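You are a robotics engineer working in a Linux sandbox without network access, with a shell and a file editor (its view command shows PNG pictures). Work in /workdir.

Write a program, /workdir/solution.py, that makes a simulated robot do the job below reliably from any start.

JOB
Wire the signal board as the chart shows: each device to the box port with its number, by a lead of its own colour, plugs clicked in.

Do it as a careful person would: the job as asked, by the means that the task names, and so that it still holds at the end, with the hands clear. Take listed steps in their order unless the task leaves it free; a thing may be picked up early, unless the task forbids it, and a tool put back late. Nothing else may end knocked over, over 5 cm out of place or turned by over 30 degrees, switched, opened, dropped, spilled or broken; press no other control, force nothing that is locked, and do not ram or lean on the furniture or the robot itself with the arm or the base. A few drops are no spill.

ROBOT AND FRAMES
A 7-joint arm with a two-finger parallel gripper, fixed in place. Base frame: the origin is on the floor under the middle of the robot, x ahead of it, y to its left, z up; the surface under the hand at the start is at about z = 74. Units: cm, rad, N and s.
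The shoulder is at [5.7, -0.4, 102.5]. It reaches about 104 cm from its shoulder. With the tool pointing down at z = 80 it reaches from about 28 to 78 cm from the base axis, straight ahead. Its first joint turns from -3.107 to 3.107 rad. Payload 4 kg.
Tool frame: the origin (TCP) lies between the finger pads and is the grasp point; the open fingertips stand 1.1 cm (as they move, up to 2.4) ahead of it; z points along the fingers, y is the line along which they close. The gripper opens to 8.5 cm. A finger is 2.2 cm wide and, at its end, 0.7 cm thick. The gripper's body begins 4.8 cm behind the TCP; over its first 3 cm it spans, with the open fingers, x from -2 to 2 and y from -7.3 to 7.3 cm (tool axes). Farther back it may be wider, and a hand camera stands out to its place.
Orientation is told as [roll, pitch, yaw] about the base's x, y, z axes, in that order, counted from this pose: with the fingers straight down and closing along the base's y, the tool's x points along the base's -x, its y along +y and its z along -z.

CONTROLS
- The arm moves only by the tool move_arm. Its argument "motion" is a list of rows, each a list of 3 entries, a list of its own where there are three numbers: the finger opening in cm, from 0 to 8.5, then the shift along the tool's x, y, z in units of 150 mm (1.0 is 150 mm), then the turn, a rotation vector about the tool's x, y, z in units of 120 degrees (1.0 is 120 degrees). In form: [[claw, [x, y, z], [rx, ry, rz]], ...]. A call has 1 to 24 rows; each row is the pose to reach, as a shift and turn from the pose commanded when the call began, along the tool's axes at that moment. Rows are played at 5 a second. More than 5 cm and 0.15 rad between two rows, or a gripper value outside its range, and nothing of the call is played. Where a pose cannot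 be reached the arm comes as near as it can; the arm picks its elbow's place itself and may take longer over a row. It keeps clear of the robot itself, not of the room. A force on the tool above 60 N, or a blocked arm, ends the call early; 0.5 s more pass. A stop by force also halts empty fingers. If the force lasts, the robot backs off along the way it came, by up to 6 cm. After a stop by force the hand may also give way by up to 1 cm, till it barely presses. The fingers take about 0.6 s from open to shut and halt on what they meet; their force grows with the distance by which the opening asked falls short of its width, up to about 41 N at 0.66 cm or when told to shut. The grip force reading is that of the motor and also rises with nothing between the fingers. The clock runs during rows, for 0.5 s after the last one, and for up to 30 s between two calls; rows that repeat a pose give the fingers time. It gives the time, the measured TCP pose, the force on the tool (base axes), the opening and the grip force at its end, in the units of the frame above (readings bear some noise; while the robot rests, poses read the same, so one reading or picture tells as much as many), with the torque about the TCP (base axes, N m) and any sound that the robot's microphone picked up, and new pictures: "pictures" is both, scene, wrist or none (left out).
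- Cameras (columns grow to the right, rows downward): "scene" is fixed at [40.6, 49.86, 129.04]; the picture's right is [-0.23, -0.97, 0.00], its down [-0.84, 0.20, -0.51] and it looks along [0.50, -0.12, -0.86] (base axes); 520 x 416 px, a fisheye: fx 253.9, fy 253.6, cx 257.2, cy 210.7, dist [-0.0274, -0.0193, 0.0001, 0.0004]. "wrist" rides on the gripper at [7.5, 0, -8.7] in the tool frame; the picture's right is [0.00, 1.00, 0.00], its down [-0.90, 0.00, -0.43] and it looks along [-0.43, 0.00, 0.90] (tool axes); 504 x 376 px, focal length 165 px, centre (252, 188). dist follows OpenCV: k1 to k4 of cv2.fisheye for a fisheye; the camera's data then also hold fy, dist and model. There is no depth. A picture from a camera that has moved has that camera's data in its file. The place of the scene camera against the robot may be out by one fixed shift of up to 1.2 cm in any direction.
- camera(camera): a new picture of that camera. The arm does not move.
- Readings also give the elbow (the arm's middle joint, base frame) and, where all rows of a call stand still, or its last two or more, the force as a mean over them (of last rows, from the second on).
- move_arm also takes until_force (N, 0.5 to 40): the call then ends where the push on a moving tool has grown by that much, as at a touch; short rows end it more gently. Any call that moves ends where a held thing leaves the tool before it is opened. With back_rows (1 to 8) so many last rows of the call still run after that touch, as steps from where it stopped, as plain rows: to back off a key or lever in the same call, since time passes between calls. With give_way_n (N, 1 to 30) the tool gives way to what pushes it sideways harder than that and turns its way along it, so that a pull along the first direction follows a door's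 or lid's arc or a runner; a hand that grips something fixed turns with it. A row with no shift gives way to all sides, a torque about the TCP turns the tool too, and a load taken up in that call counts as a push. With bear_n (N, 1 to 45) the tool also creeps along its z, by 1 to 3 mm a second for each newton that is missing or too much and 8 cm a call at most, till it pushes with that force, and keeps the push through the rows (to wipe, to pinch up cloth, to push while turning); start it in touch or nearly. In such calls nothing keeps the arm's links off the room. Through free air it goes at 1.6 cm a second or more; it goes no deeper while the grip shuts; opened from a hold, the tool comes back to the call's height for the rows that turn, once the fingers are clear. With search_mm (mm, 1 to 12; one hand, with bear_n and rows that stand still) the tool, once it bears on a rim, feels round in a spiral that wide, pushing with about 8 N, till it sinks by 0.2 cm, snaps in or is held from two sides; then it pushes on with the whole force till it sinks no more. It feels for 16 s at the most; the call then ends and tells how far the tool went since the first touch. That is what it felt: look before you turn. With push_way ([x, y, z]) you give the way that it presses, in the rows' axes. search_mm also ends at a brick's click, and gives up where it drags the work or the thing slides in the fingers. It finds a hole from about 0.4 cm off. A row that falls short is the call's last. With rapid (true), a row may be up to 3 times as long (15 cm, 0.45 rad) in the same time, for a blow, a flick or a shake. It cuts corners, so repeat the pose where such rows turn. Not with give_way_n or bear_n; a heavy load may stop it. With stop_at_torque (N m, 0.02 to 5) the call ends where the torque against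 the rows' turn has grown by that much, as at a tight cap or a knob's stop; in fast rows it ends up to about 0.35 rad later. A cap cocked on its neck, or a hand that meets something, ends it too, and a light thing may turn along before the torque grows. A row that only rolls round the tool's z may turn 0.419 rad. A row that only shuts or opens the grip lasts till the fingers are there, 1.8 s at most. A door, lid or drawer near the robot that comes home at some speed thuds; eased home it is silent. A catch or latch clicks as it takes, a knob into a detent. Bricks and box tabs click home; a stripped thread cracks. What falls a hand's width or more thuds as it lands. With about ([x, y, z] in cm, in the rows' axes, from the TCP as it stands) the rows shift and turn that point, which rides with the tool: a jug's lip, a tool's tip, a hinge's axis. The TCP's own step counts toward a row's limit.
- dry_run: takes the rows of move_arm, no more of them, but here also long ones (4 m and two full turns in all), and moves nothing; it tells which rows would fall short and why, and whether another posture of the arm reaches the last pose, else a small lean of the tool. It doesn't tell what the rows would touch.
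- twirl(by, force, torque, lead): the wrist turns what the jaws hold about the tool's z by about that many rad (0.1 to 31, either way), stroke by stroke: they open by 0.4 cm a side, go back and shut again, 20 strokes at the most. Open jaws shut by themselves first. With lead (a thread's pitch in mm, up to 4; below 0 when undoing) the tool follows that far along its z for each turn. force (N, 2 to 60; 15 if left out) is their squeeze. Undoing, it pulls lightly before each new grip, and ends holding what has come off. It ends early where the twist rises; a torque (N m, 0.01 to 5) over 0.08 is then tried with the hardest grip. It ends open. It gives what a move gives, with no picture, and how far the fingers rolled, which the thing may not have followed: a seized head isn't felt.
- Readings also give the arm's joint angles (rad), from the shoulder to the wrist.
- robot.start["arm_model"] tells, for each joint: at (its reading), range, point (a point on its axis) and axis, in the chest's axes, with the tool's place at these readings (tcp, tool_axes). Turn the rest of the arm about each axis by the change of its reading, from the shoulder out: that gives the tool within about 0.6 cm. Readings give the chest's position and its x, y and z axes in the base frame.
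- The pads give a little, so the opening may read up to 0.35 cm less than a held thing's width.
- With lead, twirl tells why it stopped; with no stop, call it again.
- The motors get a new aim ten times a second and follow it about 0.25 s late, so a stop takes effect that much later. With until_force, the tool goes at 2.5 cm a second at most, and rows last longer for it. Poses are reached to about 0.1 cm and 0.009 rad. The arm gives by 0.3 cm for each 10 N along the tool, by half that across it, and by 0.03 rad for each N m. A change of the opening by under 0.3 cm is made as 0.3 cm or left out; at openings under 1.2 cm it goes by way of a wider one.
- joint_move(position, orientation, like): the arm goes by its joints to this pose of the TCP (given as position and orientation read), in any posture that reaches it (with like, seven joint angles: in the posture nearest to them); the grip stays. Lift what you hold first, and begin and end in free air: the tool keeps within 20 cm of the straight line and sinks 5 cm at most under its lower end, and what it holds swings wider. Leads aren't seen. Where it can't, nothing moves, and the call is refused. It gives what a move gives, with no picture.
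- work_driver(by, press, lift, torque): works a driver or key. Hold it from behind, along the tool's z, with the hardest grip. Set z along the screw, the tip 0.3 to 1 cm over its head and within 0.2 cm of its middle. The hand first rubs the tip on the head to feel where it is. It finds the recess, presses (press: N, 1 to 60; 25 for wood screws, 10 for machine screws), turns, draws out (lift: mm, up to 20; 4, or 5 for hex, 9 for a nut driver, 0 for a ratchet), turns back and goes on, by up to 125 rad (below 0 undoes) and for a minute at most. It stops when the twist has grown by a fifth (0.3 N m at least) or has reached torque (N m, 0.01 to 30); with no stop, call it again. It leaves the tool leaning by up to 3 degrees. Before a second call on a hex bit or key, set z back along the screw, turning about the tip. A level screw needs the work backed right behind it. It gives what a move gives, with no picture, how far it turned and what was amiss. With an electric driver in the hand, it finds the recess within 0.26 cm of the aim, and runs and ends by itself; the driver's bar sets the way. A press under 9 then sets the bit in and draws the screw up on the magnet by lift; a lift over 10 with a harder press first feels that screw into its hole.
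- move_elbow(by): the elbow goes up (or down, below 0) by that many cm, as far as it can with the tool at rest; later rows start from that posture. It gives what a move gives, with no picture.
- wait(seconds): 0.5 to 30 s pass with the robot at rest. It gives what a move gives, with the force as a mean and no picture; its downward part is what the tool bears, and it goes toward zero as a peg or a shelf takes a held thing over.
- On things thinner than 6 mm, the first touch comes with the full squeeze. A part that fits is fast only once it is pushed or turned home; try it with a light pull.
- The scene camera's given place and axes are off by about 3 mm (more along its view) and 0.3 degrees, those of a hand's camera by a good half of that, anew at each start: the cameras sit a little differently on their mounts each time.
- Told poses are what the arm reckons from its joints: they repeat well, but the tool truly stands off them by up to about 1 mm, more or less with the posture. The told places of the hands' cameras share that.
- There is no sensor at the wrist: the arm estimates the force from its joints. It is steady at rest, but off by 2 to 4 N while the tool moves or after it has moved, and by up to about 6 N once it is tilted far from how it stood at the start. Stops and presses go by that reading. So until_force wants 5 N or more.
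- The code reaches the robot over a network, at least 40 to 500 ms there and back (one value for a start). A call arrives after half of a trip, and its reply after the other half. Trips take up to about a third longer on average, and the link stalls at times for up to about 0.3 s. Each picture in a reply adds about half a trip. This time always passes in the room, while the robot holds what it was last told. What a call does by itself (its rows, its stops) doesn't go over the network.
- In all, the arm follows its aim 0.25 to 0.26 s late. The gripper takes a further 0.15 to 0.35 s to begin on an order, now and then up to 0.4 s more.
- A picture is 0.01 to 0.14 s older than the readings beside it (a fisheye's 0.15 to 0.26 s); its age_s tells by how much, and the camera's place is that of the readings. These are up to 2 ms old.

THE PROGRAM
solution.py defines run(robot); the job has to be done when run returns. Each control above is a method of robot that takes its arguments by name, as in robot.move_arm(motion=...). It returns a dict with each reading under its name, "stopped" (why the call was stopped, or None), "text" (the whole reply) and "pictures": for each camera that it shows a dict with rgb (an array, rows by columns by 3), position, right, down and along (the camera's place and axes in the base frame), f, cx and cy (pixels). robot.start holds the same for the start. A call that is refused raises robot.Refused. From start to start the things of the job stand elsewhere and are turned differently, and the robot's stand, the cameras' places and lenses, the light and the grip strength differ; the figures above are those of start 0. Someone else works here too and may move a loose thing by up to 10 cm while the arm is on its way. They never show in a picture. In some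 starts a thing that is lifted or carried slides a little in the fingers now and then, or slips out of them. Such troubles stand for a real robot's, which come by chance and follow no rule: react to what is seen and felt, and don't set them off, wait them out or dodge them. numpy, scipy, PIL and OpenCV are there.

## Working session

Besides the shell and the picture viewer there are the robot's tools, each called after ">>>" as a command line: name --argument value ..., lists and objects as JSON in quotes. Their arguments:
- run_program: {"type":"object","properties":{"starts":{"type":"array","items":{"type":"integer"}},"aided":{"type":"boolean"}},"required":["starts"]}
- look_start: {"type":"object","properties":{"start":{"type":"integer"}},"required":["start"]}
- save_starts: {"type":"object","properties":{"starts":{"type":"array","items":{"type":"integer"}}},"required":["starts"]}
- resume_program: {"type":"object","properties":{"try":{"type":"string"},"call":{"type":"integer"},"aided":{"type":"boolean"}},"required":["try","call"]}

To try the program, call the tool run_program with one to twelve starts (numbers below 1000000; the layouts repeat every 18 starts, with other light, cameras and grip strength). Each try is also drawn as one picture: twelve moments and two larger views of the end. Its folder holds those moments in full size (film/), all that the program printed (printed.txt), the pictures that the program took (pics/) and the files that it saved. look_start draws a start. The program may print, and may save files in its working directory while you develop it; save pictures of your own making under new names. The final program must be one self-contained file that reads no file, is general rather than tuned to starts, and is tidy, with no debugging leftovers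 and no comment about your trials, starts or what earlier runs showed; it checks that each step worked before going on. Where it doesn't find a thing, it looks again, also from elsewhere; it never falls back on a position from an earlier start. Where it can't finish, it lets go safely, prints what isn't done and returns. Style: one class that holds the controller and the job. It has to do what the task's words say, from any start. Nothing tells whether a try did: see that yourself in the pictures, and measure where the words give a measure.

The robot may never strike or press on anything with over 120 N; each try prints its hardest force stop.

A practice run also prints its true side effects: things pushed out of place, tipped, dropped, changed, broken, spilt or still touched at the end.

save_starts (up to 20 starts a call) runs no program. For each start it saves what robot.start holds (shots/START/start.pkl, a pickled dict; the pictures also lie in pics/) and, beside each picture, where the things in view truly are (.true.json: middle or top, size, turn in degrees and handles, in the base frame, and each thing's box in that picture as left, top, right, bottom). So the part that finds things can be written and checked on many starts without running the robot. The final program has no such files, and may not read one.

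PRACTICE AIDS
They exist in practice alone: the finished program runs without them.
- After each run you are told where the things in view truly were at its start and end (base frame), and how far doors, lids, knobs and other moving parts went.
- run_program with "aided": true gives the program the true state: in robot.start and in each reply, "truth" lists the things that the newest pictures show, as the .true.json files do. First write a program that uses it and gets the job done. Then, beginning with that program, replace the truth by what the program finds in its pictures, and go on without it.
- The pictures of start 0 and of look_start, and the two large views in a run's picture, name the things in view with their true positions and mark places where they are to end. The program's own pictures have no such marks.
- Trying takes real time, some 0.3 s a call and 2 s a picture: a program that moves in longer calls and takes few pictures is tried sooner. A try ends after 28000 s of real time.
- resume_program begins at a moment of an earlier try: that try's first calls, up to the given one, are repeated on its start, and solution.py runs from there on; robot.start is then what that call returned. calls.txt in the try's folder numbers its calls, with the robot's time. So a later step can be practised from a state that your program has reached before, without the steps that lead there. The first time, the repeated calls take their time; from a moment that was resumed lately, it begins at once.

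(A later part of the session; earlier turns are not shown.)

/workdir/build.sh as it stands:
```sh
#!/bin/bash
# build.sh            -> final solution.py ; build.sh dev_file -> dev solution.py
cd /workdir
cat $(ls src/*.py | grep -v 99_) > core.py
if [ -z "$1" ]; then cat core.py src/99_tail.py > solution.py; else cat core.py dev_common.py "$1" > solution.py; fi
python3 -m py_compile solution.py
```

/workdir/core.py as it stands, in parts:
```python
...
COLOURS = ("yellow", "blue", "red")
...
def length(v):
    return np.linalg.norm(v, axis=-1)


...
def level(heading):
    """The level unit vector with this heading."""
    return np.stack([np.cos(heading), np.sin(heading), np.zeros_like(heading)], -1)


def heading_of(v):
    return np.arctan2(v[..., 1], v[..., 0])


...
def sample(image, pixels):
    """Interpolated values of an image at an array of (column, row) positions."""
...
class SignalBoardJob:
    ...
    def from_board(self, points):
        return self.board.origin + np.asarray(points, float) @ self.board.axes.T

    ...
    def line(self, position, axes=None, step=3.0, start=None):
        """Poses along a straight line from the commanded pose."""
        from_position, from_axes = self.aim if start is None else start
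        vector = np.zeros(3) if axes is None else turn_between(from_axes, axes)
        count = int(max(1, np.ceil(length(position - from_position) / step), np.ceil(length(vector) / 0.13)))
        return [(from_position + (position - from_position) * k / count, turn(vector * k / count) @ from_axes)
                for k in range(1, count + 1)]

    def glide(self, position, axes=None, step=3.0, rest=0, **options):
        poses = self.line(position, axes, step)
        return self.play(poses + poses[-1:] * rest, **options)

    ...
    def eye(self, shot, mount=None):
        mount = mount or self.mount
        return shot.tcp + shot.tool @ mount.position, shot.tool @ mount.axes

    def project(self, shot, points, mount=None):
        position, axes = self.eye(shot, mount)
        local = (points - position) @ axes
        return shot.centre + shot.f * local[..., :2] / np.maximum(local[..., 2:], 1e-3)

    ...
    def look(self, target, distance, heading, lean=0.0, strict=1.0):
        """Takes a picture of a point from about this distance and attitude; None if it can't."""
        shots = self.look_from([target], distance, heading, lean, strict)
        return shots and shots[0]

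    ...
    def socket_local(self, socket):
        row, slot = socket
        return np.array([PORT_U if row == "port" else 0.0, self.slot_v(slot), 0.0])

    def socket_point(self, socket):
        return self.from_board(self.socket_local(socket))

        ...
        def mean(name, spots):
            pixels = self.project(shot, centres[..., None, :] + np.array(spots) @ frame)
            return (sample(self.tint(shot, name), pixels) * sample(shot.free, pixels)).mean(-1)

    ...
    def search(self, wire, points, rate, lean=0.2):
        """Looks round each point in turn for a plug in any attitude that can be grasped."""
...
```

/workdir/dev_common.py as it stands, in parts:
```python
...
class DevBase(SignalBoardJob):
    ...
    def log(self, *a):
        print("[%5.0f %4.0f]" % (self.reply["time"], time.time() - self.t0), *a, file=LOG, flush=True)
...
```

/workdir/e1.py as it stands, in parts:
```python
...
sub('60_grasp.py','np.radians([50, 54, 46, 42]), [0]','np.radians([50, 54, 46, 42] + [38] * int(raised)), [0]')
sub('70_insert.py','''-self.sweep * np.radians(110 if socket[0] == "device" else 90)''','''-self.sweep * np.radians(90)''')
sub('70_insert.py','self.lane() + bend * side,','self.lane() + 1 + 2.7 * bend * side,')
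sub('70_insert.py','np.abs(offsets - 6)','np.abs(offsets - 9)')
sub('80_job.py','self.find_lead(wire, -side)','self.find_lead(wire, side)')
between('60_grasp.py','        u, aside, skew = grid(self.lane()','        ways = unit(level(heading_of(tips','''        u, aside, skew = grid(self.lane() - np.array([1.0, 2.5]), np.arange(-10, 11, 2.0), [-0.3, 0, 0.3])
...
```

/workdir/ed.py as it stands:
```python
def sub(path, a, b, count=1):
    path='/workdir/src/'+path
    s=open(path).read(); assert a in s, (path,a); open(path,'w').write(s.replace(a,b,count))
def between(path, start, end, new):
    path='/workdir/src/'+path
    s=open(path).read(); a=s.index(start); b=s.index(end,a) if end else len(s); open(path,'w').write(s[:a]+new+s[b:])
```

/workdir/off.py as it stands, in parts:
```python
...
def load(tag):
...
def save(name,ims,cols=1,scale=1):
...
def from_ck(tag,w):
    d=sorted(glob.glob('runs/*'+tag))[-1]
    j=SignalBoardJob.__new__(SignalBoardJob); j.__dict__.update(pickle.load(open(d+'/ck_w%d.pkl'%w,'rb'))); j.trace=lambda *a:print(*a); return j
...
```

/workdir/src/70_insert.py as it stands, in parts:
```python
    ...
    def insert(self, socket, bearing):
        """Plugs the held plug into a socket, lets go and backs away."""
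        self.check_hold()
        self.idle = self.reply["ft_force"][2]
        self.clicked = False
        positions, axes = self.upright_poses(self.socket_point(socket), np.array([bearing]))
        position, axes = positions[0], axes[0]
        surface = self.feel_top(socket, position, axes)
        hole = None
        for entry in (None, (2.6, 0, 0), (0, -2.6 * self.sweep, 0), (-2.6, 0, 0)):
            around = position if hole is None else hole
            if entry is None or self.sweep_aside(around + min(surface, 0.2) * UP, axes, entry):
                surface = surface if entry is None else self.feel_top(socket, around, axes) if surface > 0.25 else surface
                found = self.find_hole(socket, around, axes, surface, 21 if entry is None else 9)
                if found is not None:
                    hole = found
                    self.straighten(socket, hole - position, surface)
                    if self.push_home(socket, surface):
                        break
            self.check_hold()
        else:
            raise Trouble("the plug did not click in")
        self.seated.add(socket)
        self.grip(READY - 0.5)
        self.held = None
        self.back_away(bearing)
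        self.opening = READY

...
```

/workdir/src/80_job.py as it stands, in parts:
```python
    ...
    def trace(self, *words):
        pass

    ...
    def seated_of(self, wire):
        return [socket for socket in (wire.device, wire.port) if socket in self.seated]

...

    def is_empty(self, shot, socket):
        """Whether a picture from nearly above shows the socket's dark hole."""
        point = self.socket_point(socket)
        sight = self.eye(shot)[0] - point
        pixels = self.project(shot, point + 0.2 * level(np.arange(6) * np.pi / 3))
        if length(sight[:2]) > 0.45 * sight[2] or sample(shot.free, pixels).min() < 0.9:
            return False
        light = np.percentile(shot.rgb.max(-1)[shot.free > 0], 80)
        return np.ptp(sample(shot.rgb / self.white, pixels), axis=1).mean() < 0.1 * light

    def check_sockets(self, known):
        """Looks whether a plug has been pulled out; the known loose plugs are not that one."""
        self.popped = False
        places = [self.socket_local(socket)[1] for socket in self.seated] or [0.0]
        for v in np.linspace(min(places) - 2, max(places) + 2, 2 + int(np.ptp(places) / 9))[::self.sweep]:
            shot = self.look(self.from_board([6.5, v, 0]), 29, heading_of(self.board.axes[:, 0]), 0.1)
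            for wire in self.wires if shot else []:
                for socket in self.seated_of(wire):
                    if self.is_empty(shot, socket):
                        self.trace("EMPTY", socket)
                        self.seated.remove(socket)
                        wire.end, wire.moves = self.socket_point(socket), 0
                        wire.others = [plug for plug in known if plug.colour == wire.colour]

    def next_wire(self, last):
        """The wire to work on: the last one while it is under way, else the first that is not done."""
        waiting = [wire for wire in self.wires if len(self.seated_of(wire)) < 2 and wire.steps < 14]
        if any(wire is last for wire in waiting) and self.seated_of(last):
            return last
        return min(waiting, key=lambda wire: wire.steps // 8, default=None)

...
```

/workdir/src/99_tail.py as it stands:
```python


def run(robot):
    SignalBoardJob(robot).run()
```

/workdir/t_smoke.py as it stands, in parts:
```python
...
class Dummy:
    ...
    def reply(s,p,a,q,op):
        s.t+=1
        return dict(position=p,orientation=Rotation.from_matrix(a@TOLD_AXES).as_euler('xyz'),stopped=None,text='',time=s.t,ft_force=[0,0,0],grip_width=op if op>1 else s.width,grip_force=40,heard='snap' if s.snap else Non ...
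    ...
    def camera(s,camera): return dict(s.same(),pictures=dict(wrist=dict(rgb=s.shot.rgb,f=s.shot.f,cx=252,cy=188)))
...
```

View /workdir/v/s.png

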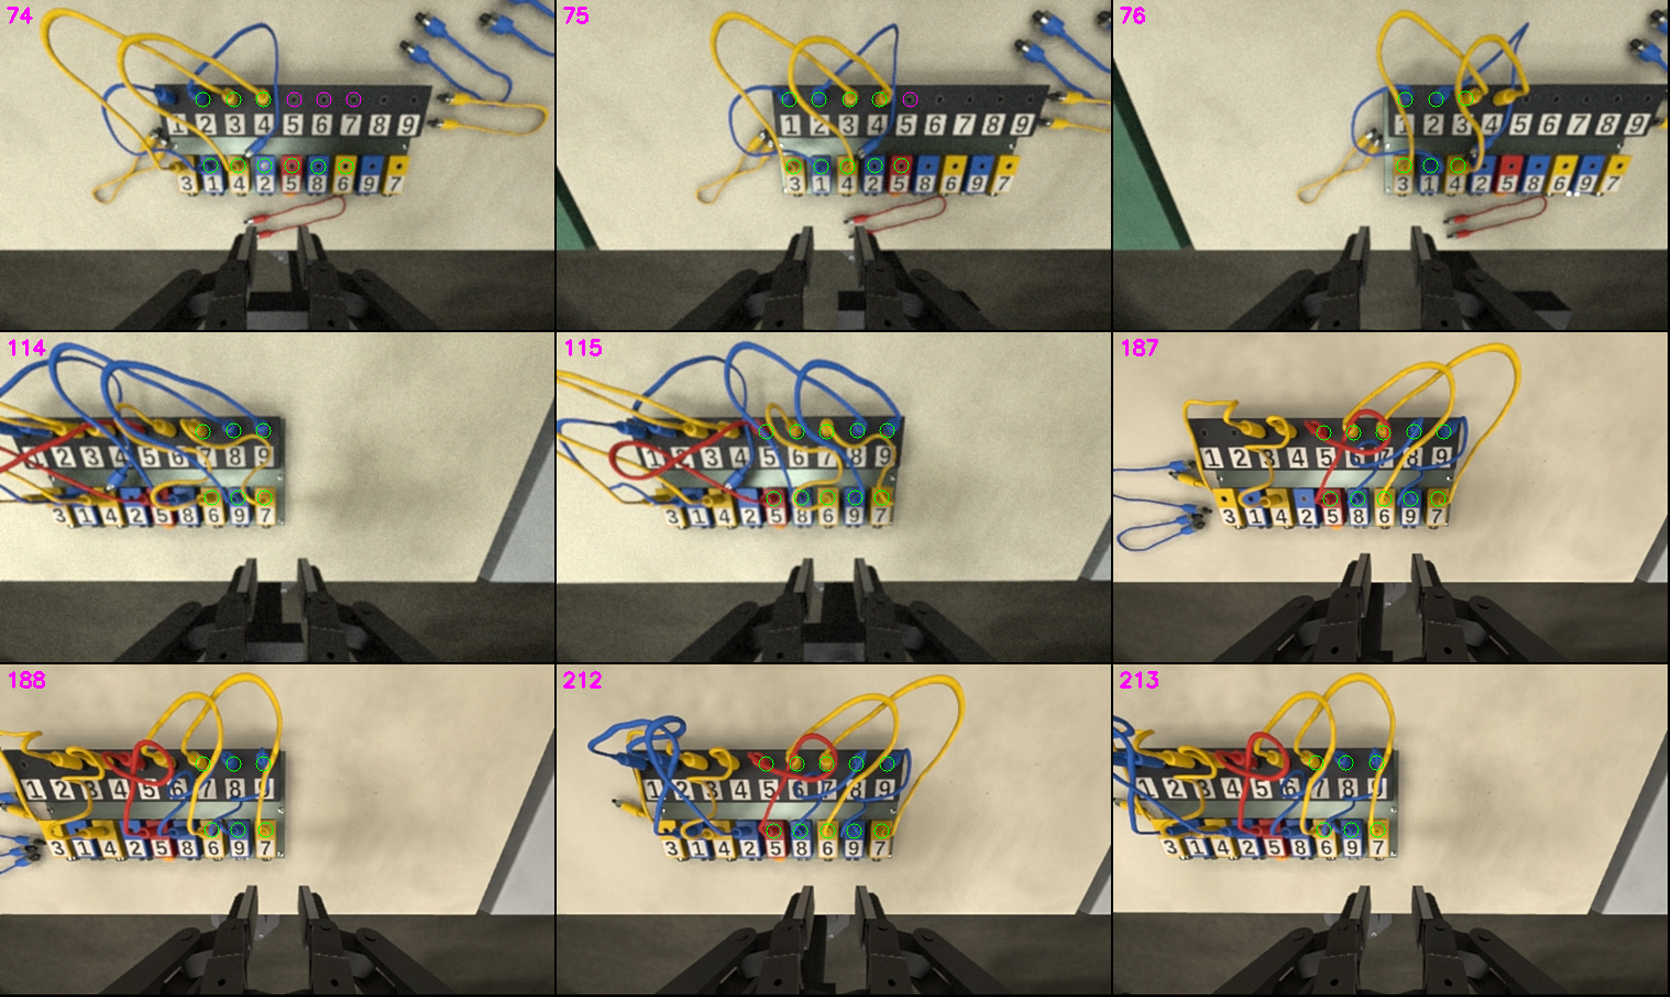

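```bash
cd /workdir; cat > t_chk.py <<'E'
from off import *
import re
def feats(j,shot,sock):
    base=j.socket_point(sock); eye=j.eye(shot)[0]; d=eye-base
    if length(d[:2])>0.45*d[2] or length(d)>36 or length(d)<24: return None
    px=j.project(shot,base+0.15*level(np.arange(6)*np.pi/3))
    ring=j.project(shot,base+1.0*level(np.arange(12)*np.pi/6))
    if sample(shot.free,ring).min()<0.9 or px[:,1].min()<3: return None
    rgb=sample(shot.rgb/j.white,px); light=np.percentile(shot.rgb.max(-1)[shot.free>0],80)
    Y=shot.rgb@np.array([.299,.587,.114],np.float32); V=shot.rgb.max(-1)
    return np.ptp(rgb,axis=1).mean()/light, sample(Y,px).mean()/np.percentile(sample(Y,ring),30), sample(V,px).mean()/np.percentile(sample(V,ring),30), sample(Y,px).mean()/light
R=[]
out={3:(('device',3),72),7:(('device',0),183),10:(('device',8),50)}
for st in (3,5,6,7,8,9,10,12,14,16,17):
    j,shots,D=load('038_start%d'%st); w=from_ck('038_start%d'%st,0).wires
    col={s:x.colour for x in w for s in (x.device,x.port)}
    when={}; cur=None
    for l in open('runs/038_start%d/log.txt'%st):
        m=re.search(r"PECKS \('(\w+)', (\d)\)",l)
        if m: cur=(m[1],int(m[2]))
        if 'PUSH True' in l: when.setdefault(cur,[]).append(int(l.split('#')[1]))
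    for k,s in enumerate(shots):
        for sock in col:
            b=feats(j,s,sock)
            if b is None: continue
            seated=sock in when and k>when[sock][0]
            if st in out and out[st][0]==sock and k>out[st][1] and not (st==10 and k>60): seated=False
            R.append((st,k,sock,col[sock],seated,*b))
for f,name in enumerate(('chroma','Yratio','Vratio','Y')):
 for row in ('device','port'):
  for c in COLOURS:
    v=[np.array([r[5+f] for r in R if r[2][0]==row and r[3]==c and r[4]==seated]) for seated in (False,True)]
    print(name,row,c,'empty',len(v[0]),np.percentile(v[0],[0,50,80,90,100]),'seated',len(v[1]),np.percentile(v[1],[0,2,10,50]))
print([(r[0],r[1],r[2],r[3],np.round(r[5:],2)) for r in R if r[4] and r[2][0]=='device' and r[6]<0.6])
print([(r[0],r[1],np.round(r[5:],2)) for r in R if r[0] in out and r[2]==out[r[0]][0] and r[1]>out[r[0]][1] and not r[4]])
E
python3 t_chk.py
```

```text
chroma device yellow empty 31 [0.01 0.11 0.22 0.24 0.32] seated 196 [0.08 0.19 0.42 0.5 ]
chroma device blue empty 39 [0.01 0.17 0.25 0.27 0.33] seated 150 [0.15 0.24 0.31 0.38]
chroma device red empty 7 [0.04 0.12 0.25 0.32 0.38] seated 62 [0.26 0.27 0.29 0.34]
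chroma port yellow empty 39 [0.01 0.01 0.02 0.04 0.24] seated 201 [0.19 0.33 0.5  0.62]
chroma port blue empty 49 [0.   0.01 0.03 0.16 0.33] seated 157 [0.11 0.23 0.3  0.47]
chroma port red empty 10 [0.01 0.02 0.03 0.09 0.28] seated 62 [0.23 0.26 0.36 0.44]
Yratio device yellow empty 31 [0.11 0.26 1.36 1.46 1.82] seated 196 [0.28 0.63 0.78 0.93]
Yratio device blue empty 39 [0.22 1.04 2.3  2.39 2.48] seated 150 [0.48 0.62 0.75 0.94]
Yratio device red empty 7 [0.19 0.53 0.87 1.19 1.63] seated 62 [0.4  0.45 0.55 0.74]
Yratio port yellow empty 39 [0.5  0.62 0.71 0.73 3.65] seated 201 [0.91 1.36 1.66 2.59]
Yratio port blue empty 49 [0.46 0.64 0.71 0.94 3.71] seated 157 [0.64 0.7  1.11 1.49]
Yratio port red empty 10 [0.5  0.68 0.96 1.69 3.76] seated 62 [0.83 0.87 1.   1.58]
Vratio device yellow empty 31 [0.11 0.25 1.15 1.22 1.54] seated 196 [0.29 0.67 0.8  0.95]
Vratio device blue empty 39 [0.16 0.84 1.55 1.63 1.77] seated 150 [0.53 0.65 0.83 0.97]
Vratio device red empty 7 [0.17 0.4  0.7  0.85 1.03] seated 62 [0.63 0.64 0.74 0.86]
Vratio port yellow empty 39 [0.5  0.63 0.72 0.74 3.63] seated 201 [0.94 1.4  1.79 3.01]
Vratio port blue empty 49 [0.47 0.65 0.72 1.12 3.71] seated 157 [0.74 1.14 1.49 2.39]
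Vratio port red empty 10 [0.5  0.69 0.97 1.68 3.7 ] seated 62 [0.87 1.33 1.56 2.71]
Y device yellow empty 31 [0.08 0.19 1.29 1.38 1.4 ] seated 196 [0.19 0.35 0.4  0.49]
Y device blue empty 39 [0.07 0.55 1.26 1.31 1.47] seated 150 [0.17 0.19 0.23 0.3 ]
Y device red empty 7 [0.07 0.22 0.33 0.61 0.99] seated 62 [0.16 0.16 0.19 0.23]
Y port yellow empty 39 [0.1  0.17 0.22 0.23 1.34] seated 201 [0.36 0.39 0.46 0.6 ]
Y port blue empty 49 [0.11 0.19 0.23 0.37 1.49] seated 157 [0.16 0.2  0.24 0.34]
Y port red empty 10 [0.12 0.18 0.28 0.61 1.45] seated 62 [0.21 0.22 0.24 0.29]
[(3, 74, ('device', 1), 'blue', array([0.23, 0.48, 0.53, 0.18], dtype=float32)), (3, 114, ('device', 6), 'yellow', array([0.46, 0.58, 0.62, 0.4 ], dtype=float32)), (3, 115, ('device', 4), 'red', array([0.31, 0.5 , 0.68, 0.21], dtype=float32)), (5, 30, ('device', 1), 'blue', array([0.31, 0.56, 0.62, 0.22], dtype=float32)), (5, 119, ('device', 3), 'blue', array([0.31, 0.49, 0.58, 0.21], dtype=float32)), (5, 119, ('device', 4), 'red', array([0.31, 0.44, 0.65, 0.21], dtype=float32)), (5, 135, ('device', 4), 'red', array([0.31, 0.53, 0.71, 0.21], dtype=float32)), (5, 137, ('device', 0), 'yellow', array([0.42, 0.5 , 0.56, 0.35], dtype=float32)), (6, 78, ('device', 4), 'red', array([0.27, 0.49, 0.64, 0.2 ], dtype=float32)), (7, 122, ('device', 4), 'red', array([0.36, 0.59, 0.81, 0.23], dtype=float32)), (7, 146, ('device', 4), 'red', array([0.37, 0.56, 0.77, 0.22], dtype=float32)), (7, 170, ('device', 4), 'red', array([0.35, 0.59, 0.8 , 0.23], dtype=float32)), (8, 65, ('device', 8), 'yellow', array([0.08, 0.54, 0.5 , 0.51], dtype=float32)), (8, 66, ('device', 4), 'red', array([0.33, 0.56, 0.75, 0.24], dtype=float32)), (8, 66, ('device', 8), 'yellow', array([0.2 , 0.28, 0.29, 0.19], dtype=float32)), (9, 73, ('device',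 4), 'red', array([0.31, 0.4 , 0.63, 0.16], dtype=float32)), (12, 124, ('device', 4), 'red', array([0.35, 0.55, 0.75, 0.23], dtype=float32)), (12, 125, ('device', 4), 'red', array([0.35, 0.59, 0.74, 0.23], dtype=float32)), (16, 63, ('device', 4), 'red', array([0.29, 0.48, 0.64, 0.2 ], dtype=float32))]
[(3, 74, array([0.17, 1.52, 1.01, 0.79], dtype=float32)), (3, 75, array([0.11, 0.45, 0.35, 0.14], dtype=float32)), (3, 116, array([0.27, 2.48, 1.77, 1.39], dtype=float32)), (3, 117, array([0.13, 0.45, 0.37, 0.15], dtype=float32)), (7, 184, array([0.1 , 0.25, 0.24, 0.18], dtype=float32)), (7, 185, array([0.21, 1.42, 1.18, 1.33], dtype=float32)), (7, 209, array([0.09, 0.27, 0.25, 0.19], dtype=float32)), (7, 210, array([0.22, 1.44, 1.21, 1.34], dtype=float32)), (10, 52, array([0.02, 0.38, 0.31, 0.33], dtype=float32)), (10, 53, array([0.05, 0.13, 0.12, 0.09], dtype=float32))]
```

```bash
cd /workdir; python3 - <<'E'
s=open('t_chk.py').read()
s=s.replace("sample(Y,px).mean()/light\n","np.ptp(rgb,axis=1).mean()/np.percentile(np.ptp(sample(shot.rgb/j.white,ring),axis=1),30)\n").replace("10:(('device',8),50)}","10:(('device',8),50),8:(('device',8),64)}")
s=s[:s.index("for f,name")]+'''
import PIL.Image,PIL.ImageDraw
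im=np.full((500,1200,3),255,np.uint8)
for r in R:
    if r[2][0]=='device':
        cv2.circle(im,(int(r[7]*330),int(500-r[8]*400)),3,(0,160,0) if r[4] else (255,0,0),-1 if r[3]!='yellow' else 1)
    else: cv2.circle(im,(int(700+min(r[7],4)*120),int(500-r[5]*800)),3,(0,160,0) if r[4] else (255,0,0),-1 if r[3]!='yellow' else 1)
for y in range(1,12): cv2.line(im,(0,500-40*y),(1200,500-40*y),(200,200,200),1)
for x in range(1,8): cv2.line(im,(int(82.5*x),0),(int(82.5*x),500),(200,200,200),1)
save('s',[im])
'''
open('t_chk3.py','w').write(s)
E
python3 t_chk3.py
```

```text
(no output)
```

View /workdir/v/s.png

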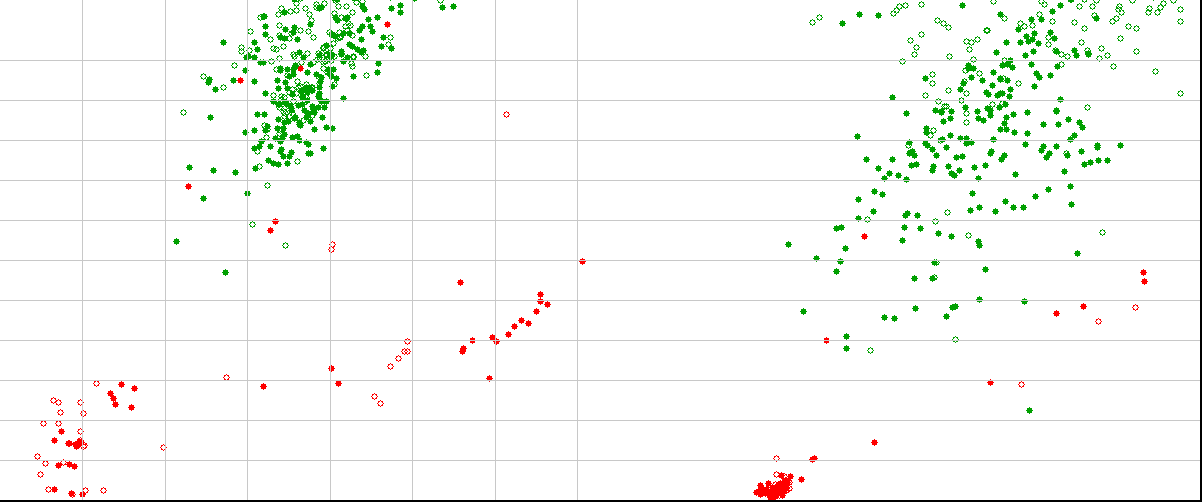

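```bash
cd /workdir; python3 - <<'E'
from ed import *
between('80_job.py','    def is_empty(','    def next_wire(','''    def is_empty(self, shot, socket):
        """Whether a picture from nearly above shows the socket's colourless hole."""
        point, circle = self.socket_point(socket), level(np.arange(12) * np.pi / 6)
        sight = self.eye(shot)[0] - point
        pixels = self.project(shot, point + np.array([0.15 * circle, circle]))
        if length(sight[:2]) > 0.45 * sight[2] or sample(shot.free, pixels).min() < 0.9:
            return False
        hole, ring = np.ptp(sample(shot.rgb / self.white, pixels), axis=-1)
        light = np.percentile(shot.rgb.max(-1)[shot.free > 0], 80)
        return hole.mean() < max(0.48 * np.percentile(ring, 30), 0.07 * light)

    def check_sockets(self, known):
        """Looks whether a plug has been pulled out, twice if one was heard; the known loose plugs are not that one."""
        heard, self.popped, count = self.popped, False, len(self.seated)
        places = [self.socket_local(socket)[1] for socket in self.seated] or [0.0]
        for u, margin, way in ((6.5, 2, self.sweep), (9.0, -2, -self.sweep)):
            for v in np.linspace(min(places) - margin, max(places) + margin, 2 + int(np.ptp(places) / 8))[::way]:
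                shot = self.look(self.from_board([u, v, 0]), 29, heading_of(self.board.axes[:, 0]), 0.1)
                for wire in self.wires if shot else []:
                    for socket in self.seated_of(wire):
                        if self.is_empty(shot, socket):
                            self.trace("EMPTY", socket)
                            self.seated.remove(socket)
                            wire.end, wire.moves = self.socket_point(socket), 0
                            wire.others = [plug for plug in known if plug.colour == wire.colour]
            if len(self.seated) < count or not heard:
                break

''')
sub('70_insert.py','''            self.seated.add(socket)
            raise
''','''            self.seated.add(socket)
            raise
        self.popped = False
''')
E
for a in "10 436" "8 522" "7 988" "3 392"; do set -- $a; echo == $1; sed -n "$(($2-2)),$(($2+2))p" runs/038_start$1/calls.txt | cut -c1-150; grep -B6 -A1 "pop call $2" runs/038_start$1/log.txt | cut -c1-170; done
```

```text
== 10
434 856.3 s move_arm
435 857.9 s move_arm
436 861.1 s move_arm
437 865.7 s move_arm
438 865.7 s camera
[  821  634] FREE END [ -8.6 -25.8] (array([ -6.05, -26.55,   1.47]), array([177.92, -25.74]), True) | unseen bend -1.0 #51
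[  827  637] closing #51
[  828  639] grip 1.55 35.1 [-0.06 -0.    1.92] [-0.91  0.    0.41] [-24.     0.     0.     0.9   -0.1    2.9    0.45] [-2.1   1.72  0.11] #51
[  830  640] insertion ('port', 6) -105.0 0.46 #51
[  848  675] PECKS ('port', 6) -0.02 [-0.06, -0.45] [-0.25  0.  ] #51
[  855  685] PUSH True -0.48/9 -0.65/16 -0.70/18 -1.07/14 [0.05 0.07] [0.08 0.11] #51
[  861  692] HEARD pop call 436
[  866  695] EMPTY ('device', 8) #52
== 8
520 1014.0 s move_arm
521 1015.6 s move_arm
522 1018.1 s move_arm
523 1022.0 s move_arm
524 1022.1 s camera
[  981  761] FREE END [ -8.6 -25.8] (array([ -7.76, -25.75,   1.28]), array([169.32, -25.25]), True) | unseen bend -1.0 #64
[  987  763] closing #64
[  989  764] grip 1.57 25.1 [-0.07  0.03  1.89] [-0.91  0.    0.41] [-24.     0.     0.     0.9   -0.1    2.9    0.45] [-10.69   1.32   0.11] #64
[  990  765] insertion ('port', 6) -105.0 0.46 #64
[ 1008  785] PECKS ('port', 6) 0.02 [-0.06, -0.31] [-0.25  0.  ] #64
[ 1013  791] PUSH True -0.37/6 -0.69/12 -1.13/13 [0.07 0.23] [0.08 0.25] #64
[ 1018  799] HEARD pop call 522
[ 1030  816] looked #69
== 7
986 2056.0 s move_arm
987 2057.8 s move_arm
988 2060.3 s move_arm
989 2064.6 s move_arm
990 2064.9 s camera
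[ 2013 1618] FREE END [-8.6 22.8] (array([-12.69,  21.67,   0.92]), array([-150.58,   -7.4 ]), True) | B(-12.8   4.8  0.9 h-152 p -4) via (3 11 6)(0 12 4) bend 1.0 #183
[ 2023 1622] closing #183
[ 2025 1623] grip 1.56 28.6 [ 0.16 -0.    1.76] [-0.91  0.    0.41] [-24.     0.     0.     0.62  -0.1    2.9    0.36] [ 29.2  -16.79   0.  ] #183
[ 2027 1624] insertion ('port', 2) 105.0 0.68 #183
[ 2046 1647] PECKS ('port', 2) 0.01 [-0.13, -0.25] [-0.25  0.  ] #183
[ 2055 1660] PUSH True -0.30/7 -0.60/12 -0.70/17 -1.11/16 [ 0.   -0.02] [-0.01 -0.06] #183
[ 2060 1668] HEARD pop call 988
[ 2075 1676] looked #188
== 3
390 771.8 s move_arm
391 774.2 s move_arm
392 778.9 s move_arm
393 779.1 s camera
394 781.0 s move_arm
[  747  544] grip 1.57 38.2 [0.27 0.   1.83] [-0.8 -0.   0.6] [-37.     0.     0.     0.9   -0.1    2.9    2.01] [-4.62  3.27  0.11] #60
[  749  545] insertion ('port', 3) -90.0 0.43 #60
[  765  568] PECKS ('port', 3) -0.15 [-0.51] [0. 0.] #60
[  769  574] PUSH True -0.61/11 -0.71/16 -1.10/12 [-0.05  0.13] [-0.04  0.11] #60
[  774  582] CHECKPOINT w4 call 391
[  774  582] insertion ('device', 4) 145.0 2.65 #60
[  779  586] HEARD pop call 392
[  818  611] chosen red [-10.28   5.56  -3.2 ] 100.0 True -1.0 #71
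```

```bash
cd /workdir; cat > d_v.py <<'E'
def run(robot):
    r = robot.camera(camera="scene"); robot.camera(camera="wrist")
    print(r["position"], r["orientation"])
E
./build.sh d_v.py
```

```text
(no output)
```

>>> resume_program --try "038_start10" --call 435

```text
start 10: the program crashed; ended at 858 s after 2 calls; force stops 0; side effects: sb yellow6 lead is still touched; picture: runs/039_start10/film.png
truly, at the start (base frame, cm): yellow lead middle [74.9, 30.9, 74.3]; yellow plug middle [71.9, 21.2, 74.8], turned 99.0 degrees; yellow plug middle [75.2, 20.8, 74.8], turned 143.0 degrees; blue lead middle [53.5, 40.0, 74.3]; blue plug middle [52.0, 30.1, 74.8], turned 48.0 degrees; blue plug middle [55.4, 30.2, 74.8], turned 153.0 degrees; yellow lead middle [75.4, 40.4, 74.4]; yellow plug middle [74.7, 30.3, 74.8], turned -39.0 degrees; yellow plug middle [78.2, 30.7, 74.8], turned 14.0 degrees; blue lead middle [60.7, 37.0, 74.3]; blue plug middle [58.7, 27.2, 74.8], turned 45.0 degrees; blue plug middle [62.0, 27.1, 74.8], turned 150.0 degrees; red lead middle [45.7, -10.0, 74.3]; red plug middle [44.7, -0.1, 74.8], turned -162.0 degrees; red plug middle [48.1, -0.3, 74.8], turned -72.0 degrees; blue lead middle [67.9, -36.1, 74.3]
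truly, at the end (base frame, cm): yellow lead middle [64.0, 17.4, 86.2]; yellow plug middle [56.3, 18.7, 79.6], turned 114.0 degrees; yellow plug middle [65.3, 10.5, 79.6], turned -38.0 degrees; blue lead middle [60.7, 21.1, 82.3]; blue plug middle [56.3, 14.7, 79.6], turned 101.0 degrees; blue plug middle [65.3, 18.8, 79.6], turned -58.0 degrees; yellow lead middle [63.0, 11.4, 87.4]; yellow plug middle [56.2, 10.4, 79.6], turned 145.0 degrees; yellow plug middle [65.3, 6.2, 79.6], turned -62.0 degrees; blue lead middle [60.1, 13.5, 82.0]; blue plug middle [56.2, 6.1, 79.6], turned 127.0 degrees; blue plug middle [65.3, 14.6, 79.6], turned -45.0 degrees; red lead middle [60.2, -0.9, 81.5]; red plug middle [56.2, 2.0, 79.6], turned -90.0 degrees; red plug middle [65.3, 2.0, 79.6], turned -68.0 degrees; yellow lead middle [60.3, -7.8, 81.5]
Traceback (most recent call last):
  File "solution.py", line 1839, in run
    print(r["position"], r["orientation"])
          ~^^^^^^^^^^^^
KeyError: 'position'
```

```bash
cd /workdir; ls runs/039_start10/film runs/039_start10/pics; python3 -c "
from PIL import Image; import glob
for f in sorted(glob.glob('runs/039_start10/film/*'))[-3:]: print(f, Image.open(f).size)
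print(Image.open('runs/039_start10/film.png').size)"
```

```text
runs/039_start10/film:
00_0s.png
01_41s.png
02_83s.png
03_107s.png
04_151s.png
05_213s.png
06_304s.png
07_423s.png
08_584s.png
09_687s.png
10_806s.png
11_858s.png

runs/039_start10/pics:
490_scene.json
490_scene.png
491_wrist.json
491_wrist.png
runs/039_start10/film/09_687s.png (640, 400)
runs/039_start10/film/10_806s.png (640, 400)
runs/039_start10/film/11_858s.png (640, 400)
(1280, 1000)
```

View /workdir/runs/039_start10/film.png

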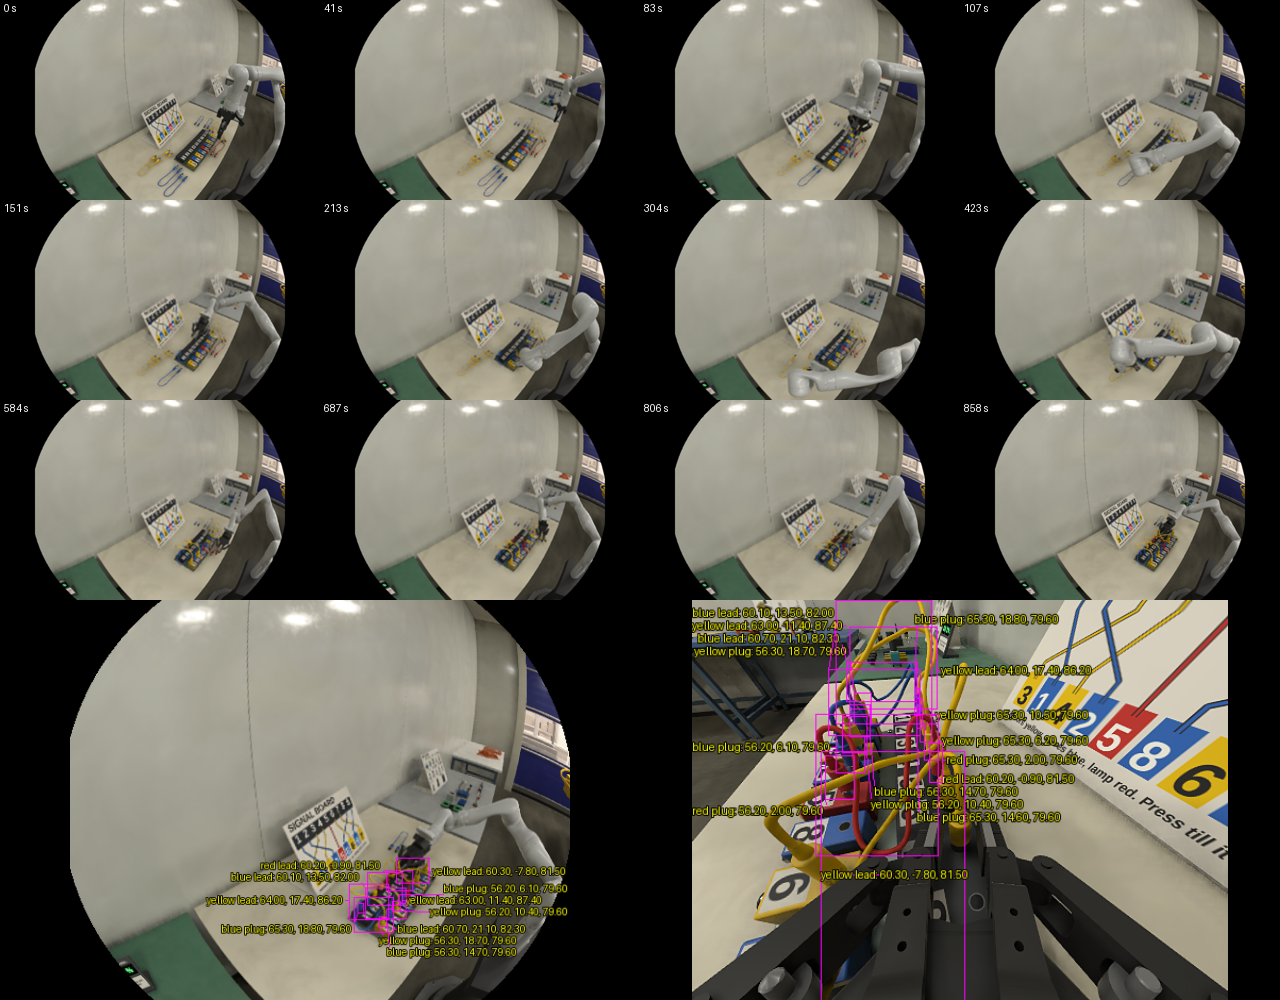

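```bash
cd /workdir; python3 -c "
from PIL import Image
a=Image.open('runs/039_start10/pics/491_wrist.png').resize((1008,752),Image.BICUBIC); b=Image.open('runs/039_start10/pics/490_scene.png').crop((270,200,430,360)).resize((640,640),Image.BICUBIC)
c=Image.new('RGB',(1648,752)); c.paste(a,(0,0)); c.paste(b,(1008,0)); c.save('v/s.png')"
```

```text
(no output)
```

View /workdir/v/s.png

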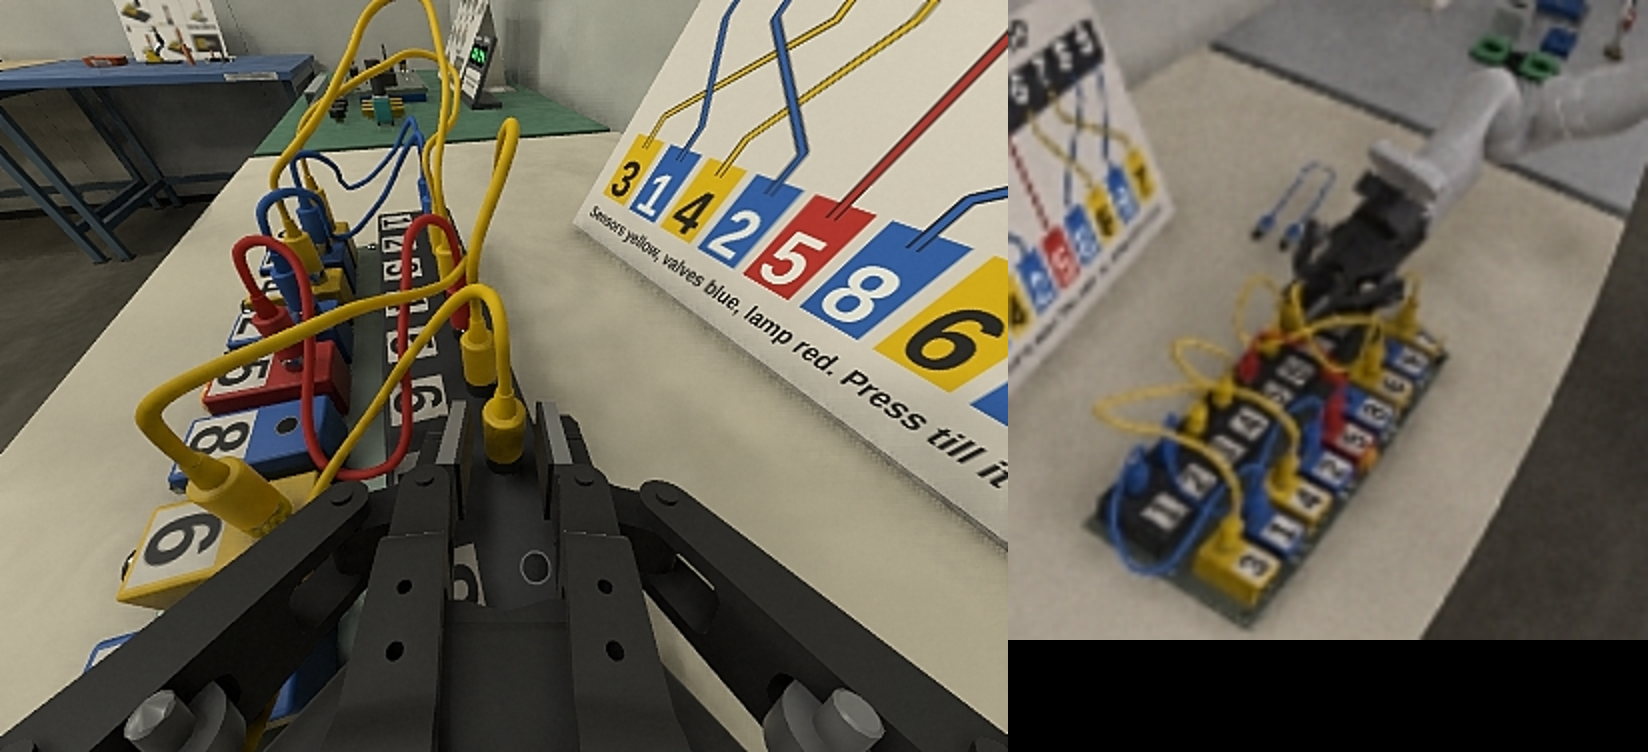

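```bash
cd /workdir; cat > d_v.py <<'E'
from PIL import Image
def run(robot):
    j = DevBase(robot, "/workdir/runs/038_start10/ck_w6.pkl")
    j.aim = (j.position, j.axes); j.opening = 2.4; j.held = None
    p, a = j.aim; ims = []
    for back, out in ((1.5, .2), (3, .5), (5, .8), (7, 1.2), (9, 1.5), (10, 5)):
        j.glide(p - back * a[:, 2] + out * level(np.radians(-105)), step=1.0, rest=2)
        print(back, j.reply["ft_force"], j.reply.get("heard"))
        w = robot.camera(camera="wrist")["pictures"]["wrist"]["rgb"]; s = robot.camera(camera="scene")["pictures"]["scene"]["rgb"]
        ims.append(np.hstack([w[:, :400], cv2.resize(s[210:320, 310:420], (376, 376), interpolation=cv2.INTER_CUBIC)]))
    Image.fromarray(np.vstack([np.hstack(ims[k:k + 2]) for k in (0, 2, 4)]).astype(np.uint8)).save("sheet.png")
E
./build.sh d_v.py
```

```text
(no output)
```

>>> resume_program --try "038_start10" --call 435

```text
start 10: the program ran to its end; ended at 869 s after 18 calls; force stops 0; side effects: none; picture: runs/040_start10/film.png
truly, at the start (base frame, cm): yellow lead middle [74.9, 30.9, 74.3]; yellow plug middle [71.9, 21.2, 74.8], turned 99.0 degrees; yellow plug middle [75.2, 20.8, 74.8], turned 143.0 degrees; blue lead middle [53.5, 40.0, 74.3]; blue plug middle [52.0, 30.1, 74.8], turned 48.0 degrees; blue plug middle [55.4, 30.2, 74.8], turned 153.0 degrees; yellow lead middle [75.4, 40.4, 74.4]; yellow plug middle [74.7, 30.3, 74.8], turned -39.0 degrees; yellow plug middle [78.2, 30.7, 74.8], turned 14.0 degrees; blue lead middle [60.7, 37.0, 74.3]; blue plug middle [58.7, 27.2, 74.8], turned 45.0 degrees; blue plug middle [62.0, 27.1, 74.8], turned 150.0 degrees; red lead middle [45.7, -10.0, 74.3]; red plug middle [44.7, -0.1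, 74.8], turned -162.0 degrees; red plug middle [48.1, -0.3, 74.8], turned -72.0 degrees; blue lead middle [67.9, -36.1, 74.3]
truly, at the end (base frame, cm): yellow lead middle [64.0, 17.4, 86.2]; yellow plug middle [56.3, 18.7, 79.6], turned 114.0 degrees; yellow plug middle [65.3, 10.5, 79.6], turned -38.0 degrees; blue lead middle [60.7, 21.1, 82.3]; blue plug middle [56.3, 14.7, 79.6], turned 101.0 degrees; blue plug middle [65.3, 18.8, 79.6], turned -58.0 degrees; yellow lead middle [63.0, 11.4, 87.4]; yellow plug middle [56.2, 10.4, 79.6], turned 145.0 degrees; yellow plug middle [65.3, 6.2, 79.6], turned -62.0 degrees; blue lead middle [60.1, 13.5, 82.0]; blue plug middle [56.2, 6.1, 79.6], turned 127.0 degrees; blue plug middle [65.3, 14.6, 79.6], turned -45.0 degrees; red lead middle [60.2, -0.9, 81.5]; red plug middle [56.2, 2.0, 79.6], turned -90.0 degrees; red plug middle [65.3, 2.0, 79.6], turned -68.0 degrees; blue lead middle [67.9, -36.1, 74.3]
1.5 [2.6, -0.1, -2.4] None
3 [3.4, 3.5, -4.8] None
5 [2.9, 3.6, -4.0] None
7 [4.5, 7.0, -5.9] None
9 [6.2, 12.8, -8.5] None
10 [1.5, 0.5, -2.1] pop
```

View /workdir/runs/040_start10/sheet.png

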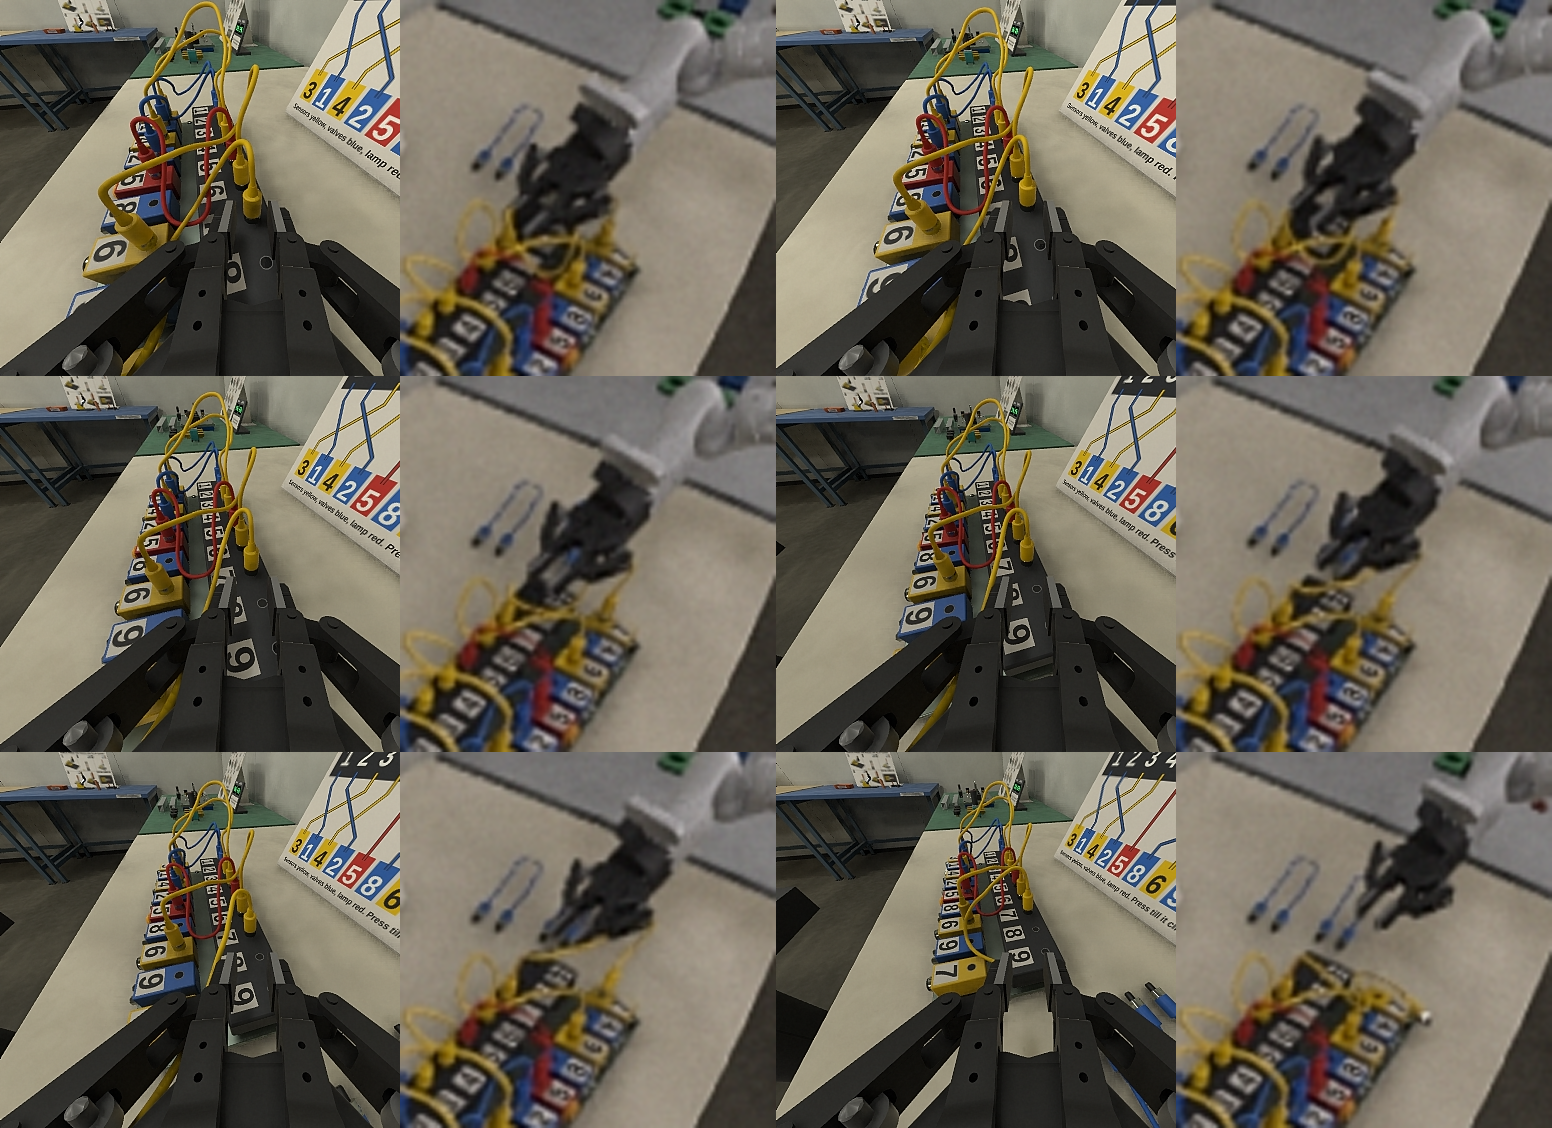

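```bash
cd /workdir; cat > d_v.py <<'E'
from PIL import Image
def run(robot):
    j = DevBase(robot, "/workdir/runs/038_start10/ck_w6.pkl")
    j.aim = (j.position, j.axes); j.opening = 2.4; j.held = None
    p, a = j.aim; ims = []
    side = a[:, 1] * np.sign(a[0, 1])
    for back, out in ((3, 0), (3, 2), (3, 4), (3, 6), (6, 7), (12, 7)):
        j.glide(p - back * a[:, 2] + out * side, step=1.0, rest=2)
        print(back, out, j.reply["ft_force"], j.reply["wrist_torque"], j.reply.get("heard"))
        w = robot.camera(camera="wrist")["pictures"]["wrist"]["rgb"]; s = robot.camera(camera="scene")["pictures"]["scene"]["rgb"]
        ims.append(np.hstack([w[:, :400], cv2.resize(s[210:320, 300:410], (376, 376), interpolation=cv2.INTER_CUBIC)]))
    Image.fromarray(np.vstack([np.hstack(ims[k:k + 2]) for k in (0, 2, 4)]).astype(np.uint8)).resize((1164, 846)).save("sheet.png")
E
./build.sh d_v.py
```

```text
(no output)
```

>>> resume_program --try "038_start10" --call 435

```text
start 10: the program ran to its end; ended at 869 s after 18 calls; force stops 0; side effects: none; picture: runs/041_start10/film.png
truly, at the start (base frame, cm): yellow lead middle [74.9, 30.9, 74.3]; yellow plug middle [71.9, 21.2, 74.8], turned 99.0 degrees; yellow plug middle [75.2, 20.8, 74.8], turned 143.0 degrees; blue lead middle [53.5, 40.0, 74.3]; blue plug middle [52.0, 30.1, 74.8], turned 48.0 degrees; blue plug middle [55.4, 30.2, 74.8], turned 153.0 degrees; yellow lead middle [75.4, 40.4, 74.4]; yellow plug middle [74.7, 30.3, 74.8], turned -39.0 degrees; yellow plug middle [78.2, 30.7, 74.8], turned 14.0 degrees; blue lead middle [60.7, 37.0, 74.3]; blue plug middle [58.7, 27.2, 74.8], turned 45.0 degrees; blue plug middle [62.0, 27.1, 74.8], turned 150.0 degrees; red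 lead middle [45.7, -10.0, 74.3]; red plug middle [44.7, -0.1, 74.8], turned -162.0 degrees; red plug middle [48.1, -0.3, 74.8], turned -72.0 degrees; blue lead middle [67.9, -36.1, 74.3]
truly, at the end (base frame, cm): yellow lead middle [64.0, 17.4, 86.2]; yellow plug middle [56.3, 18.7, 79.6], turned 114.0 degrees; yellow plug middle [65.3, 10.5, 79.6], turned -38.0 degrees; blue lead middle [60.7, 21.1, 82.3]; blue plug middle [56.3, 14.7, 79.6], turned 101.0 degrees; blue plug middle [65.3, 18.8, 79.6], turned -58.0 degrees; yellow lead middle [63.0, 11.4, 87.4]; yellow plug middle [56.2, 10.4, 79.6], turned 145.0 degrees; yellow plug middle [65.3, 6.2, 79.6], turned -62.0 degrees; blue lead middle [60.1, 13.5, 82.0]; blue plug middle [56.2, 6.1, 79.6], turned 127.0 degrees; red lead middle [60.2, -0.8, 81.6]; red plug middle [56.2, 2.0, 79.6], turned -90.0 degrees; red plug middle [65.3, 2.0, 79.6], turned -68.0 degrees; yellow lead middle [60.6, -8.8, 81.6]; yellow plug middle [65.3, -6.3, 79.6], turned -75.0 degrees
3 0 [4.0, 0.7, -1.8] [0.01, -0.18, 0.17] None
3 2 [-0.4, 2.4, -4.2] [0.39, -0.32, -0.26] None
3 4 [1.4, 0.4, -2.0] [0.24, -0.28, -0.06] None
3 6 [2.4, 1.3, -3.8] [0.49, -0.33, 0.14] None
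6 7 [1.9, -1.5, -1.5] [0.32, -0.2, 0.11] None
12 7 [1.9, 0.2, -3.9] [0.52, -0.19, 0.07] None
```

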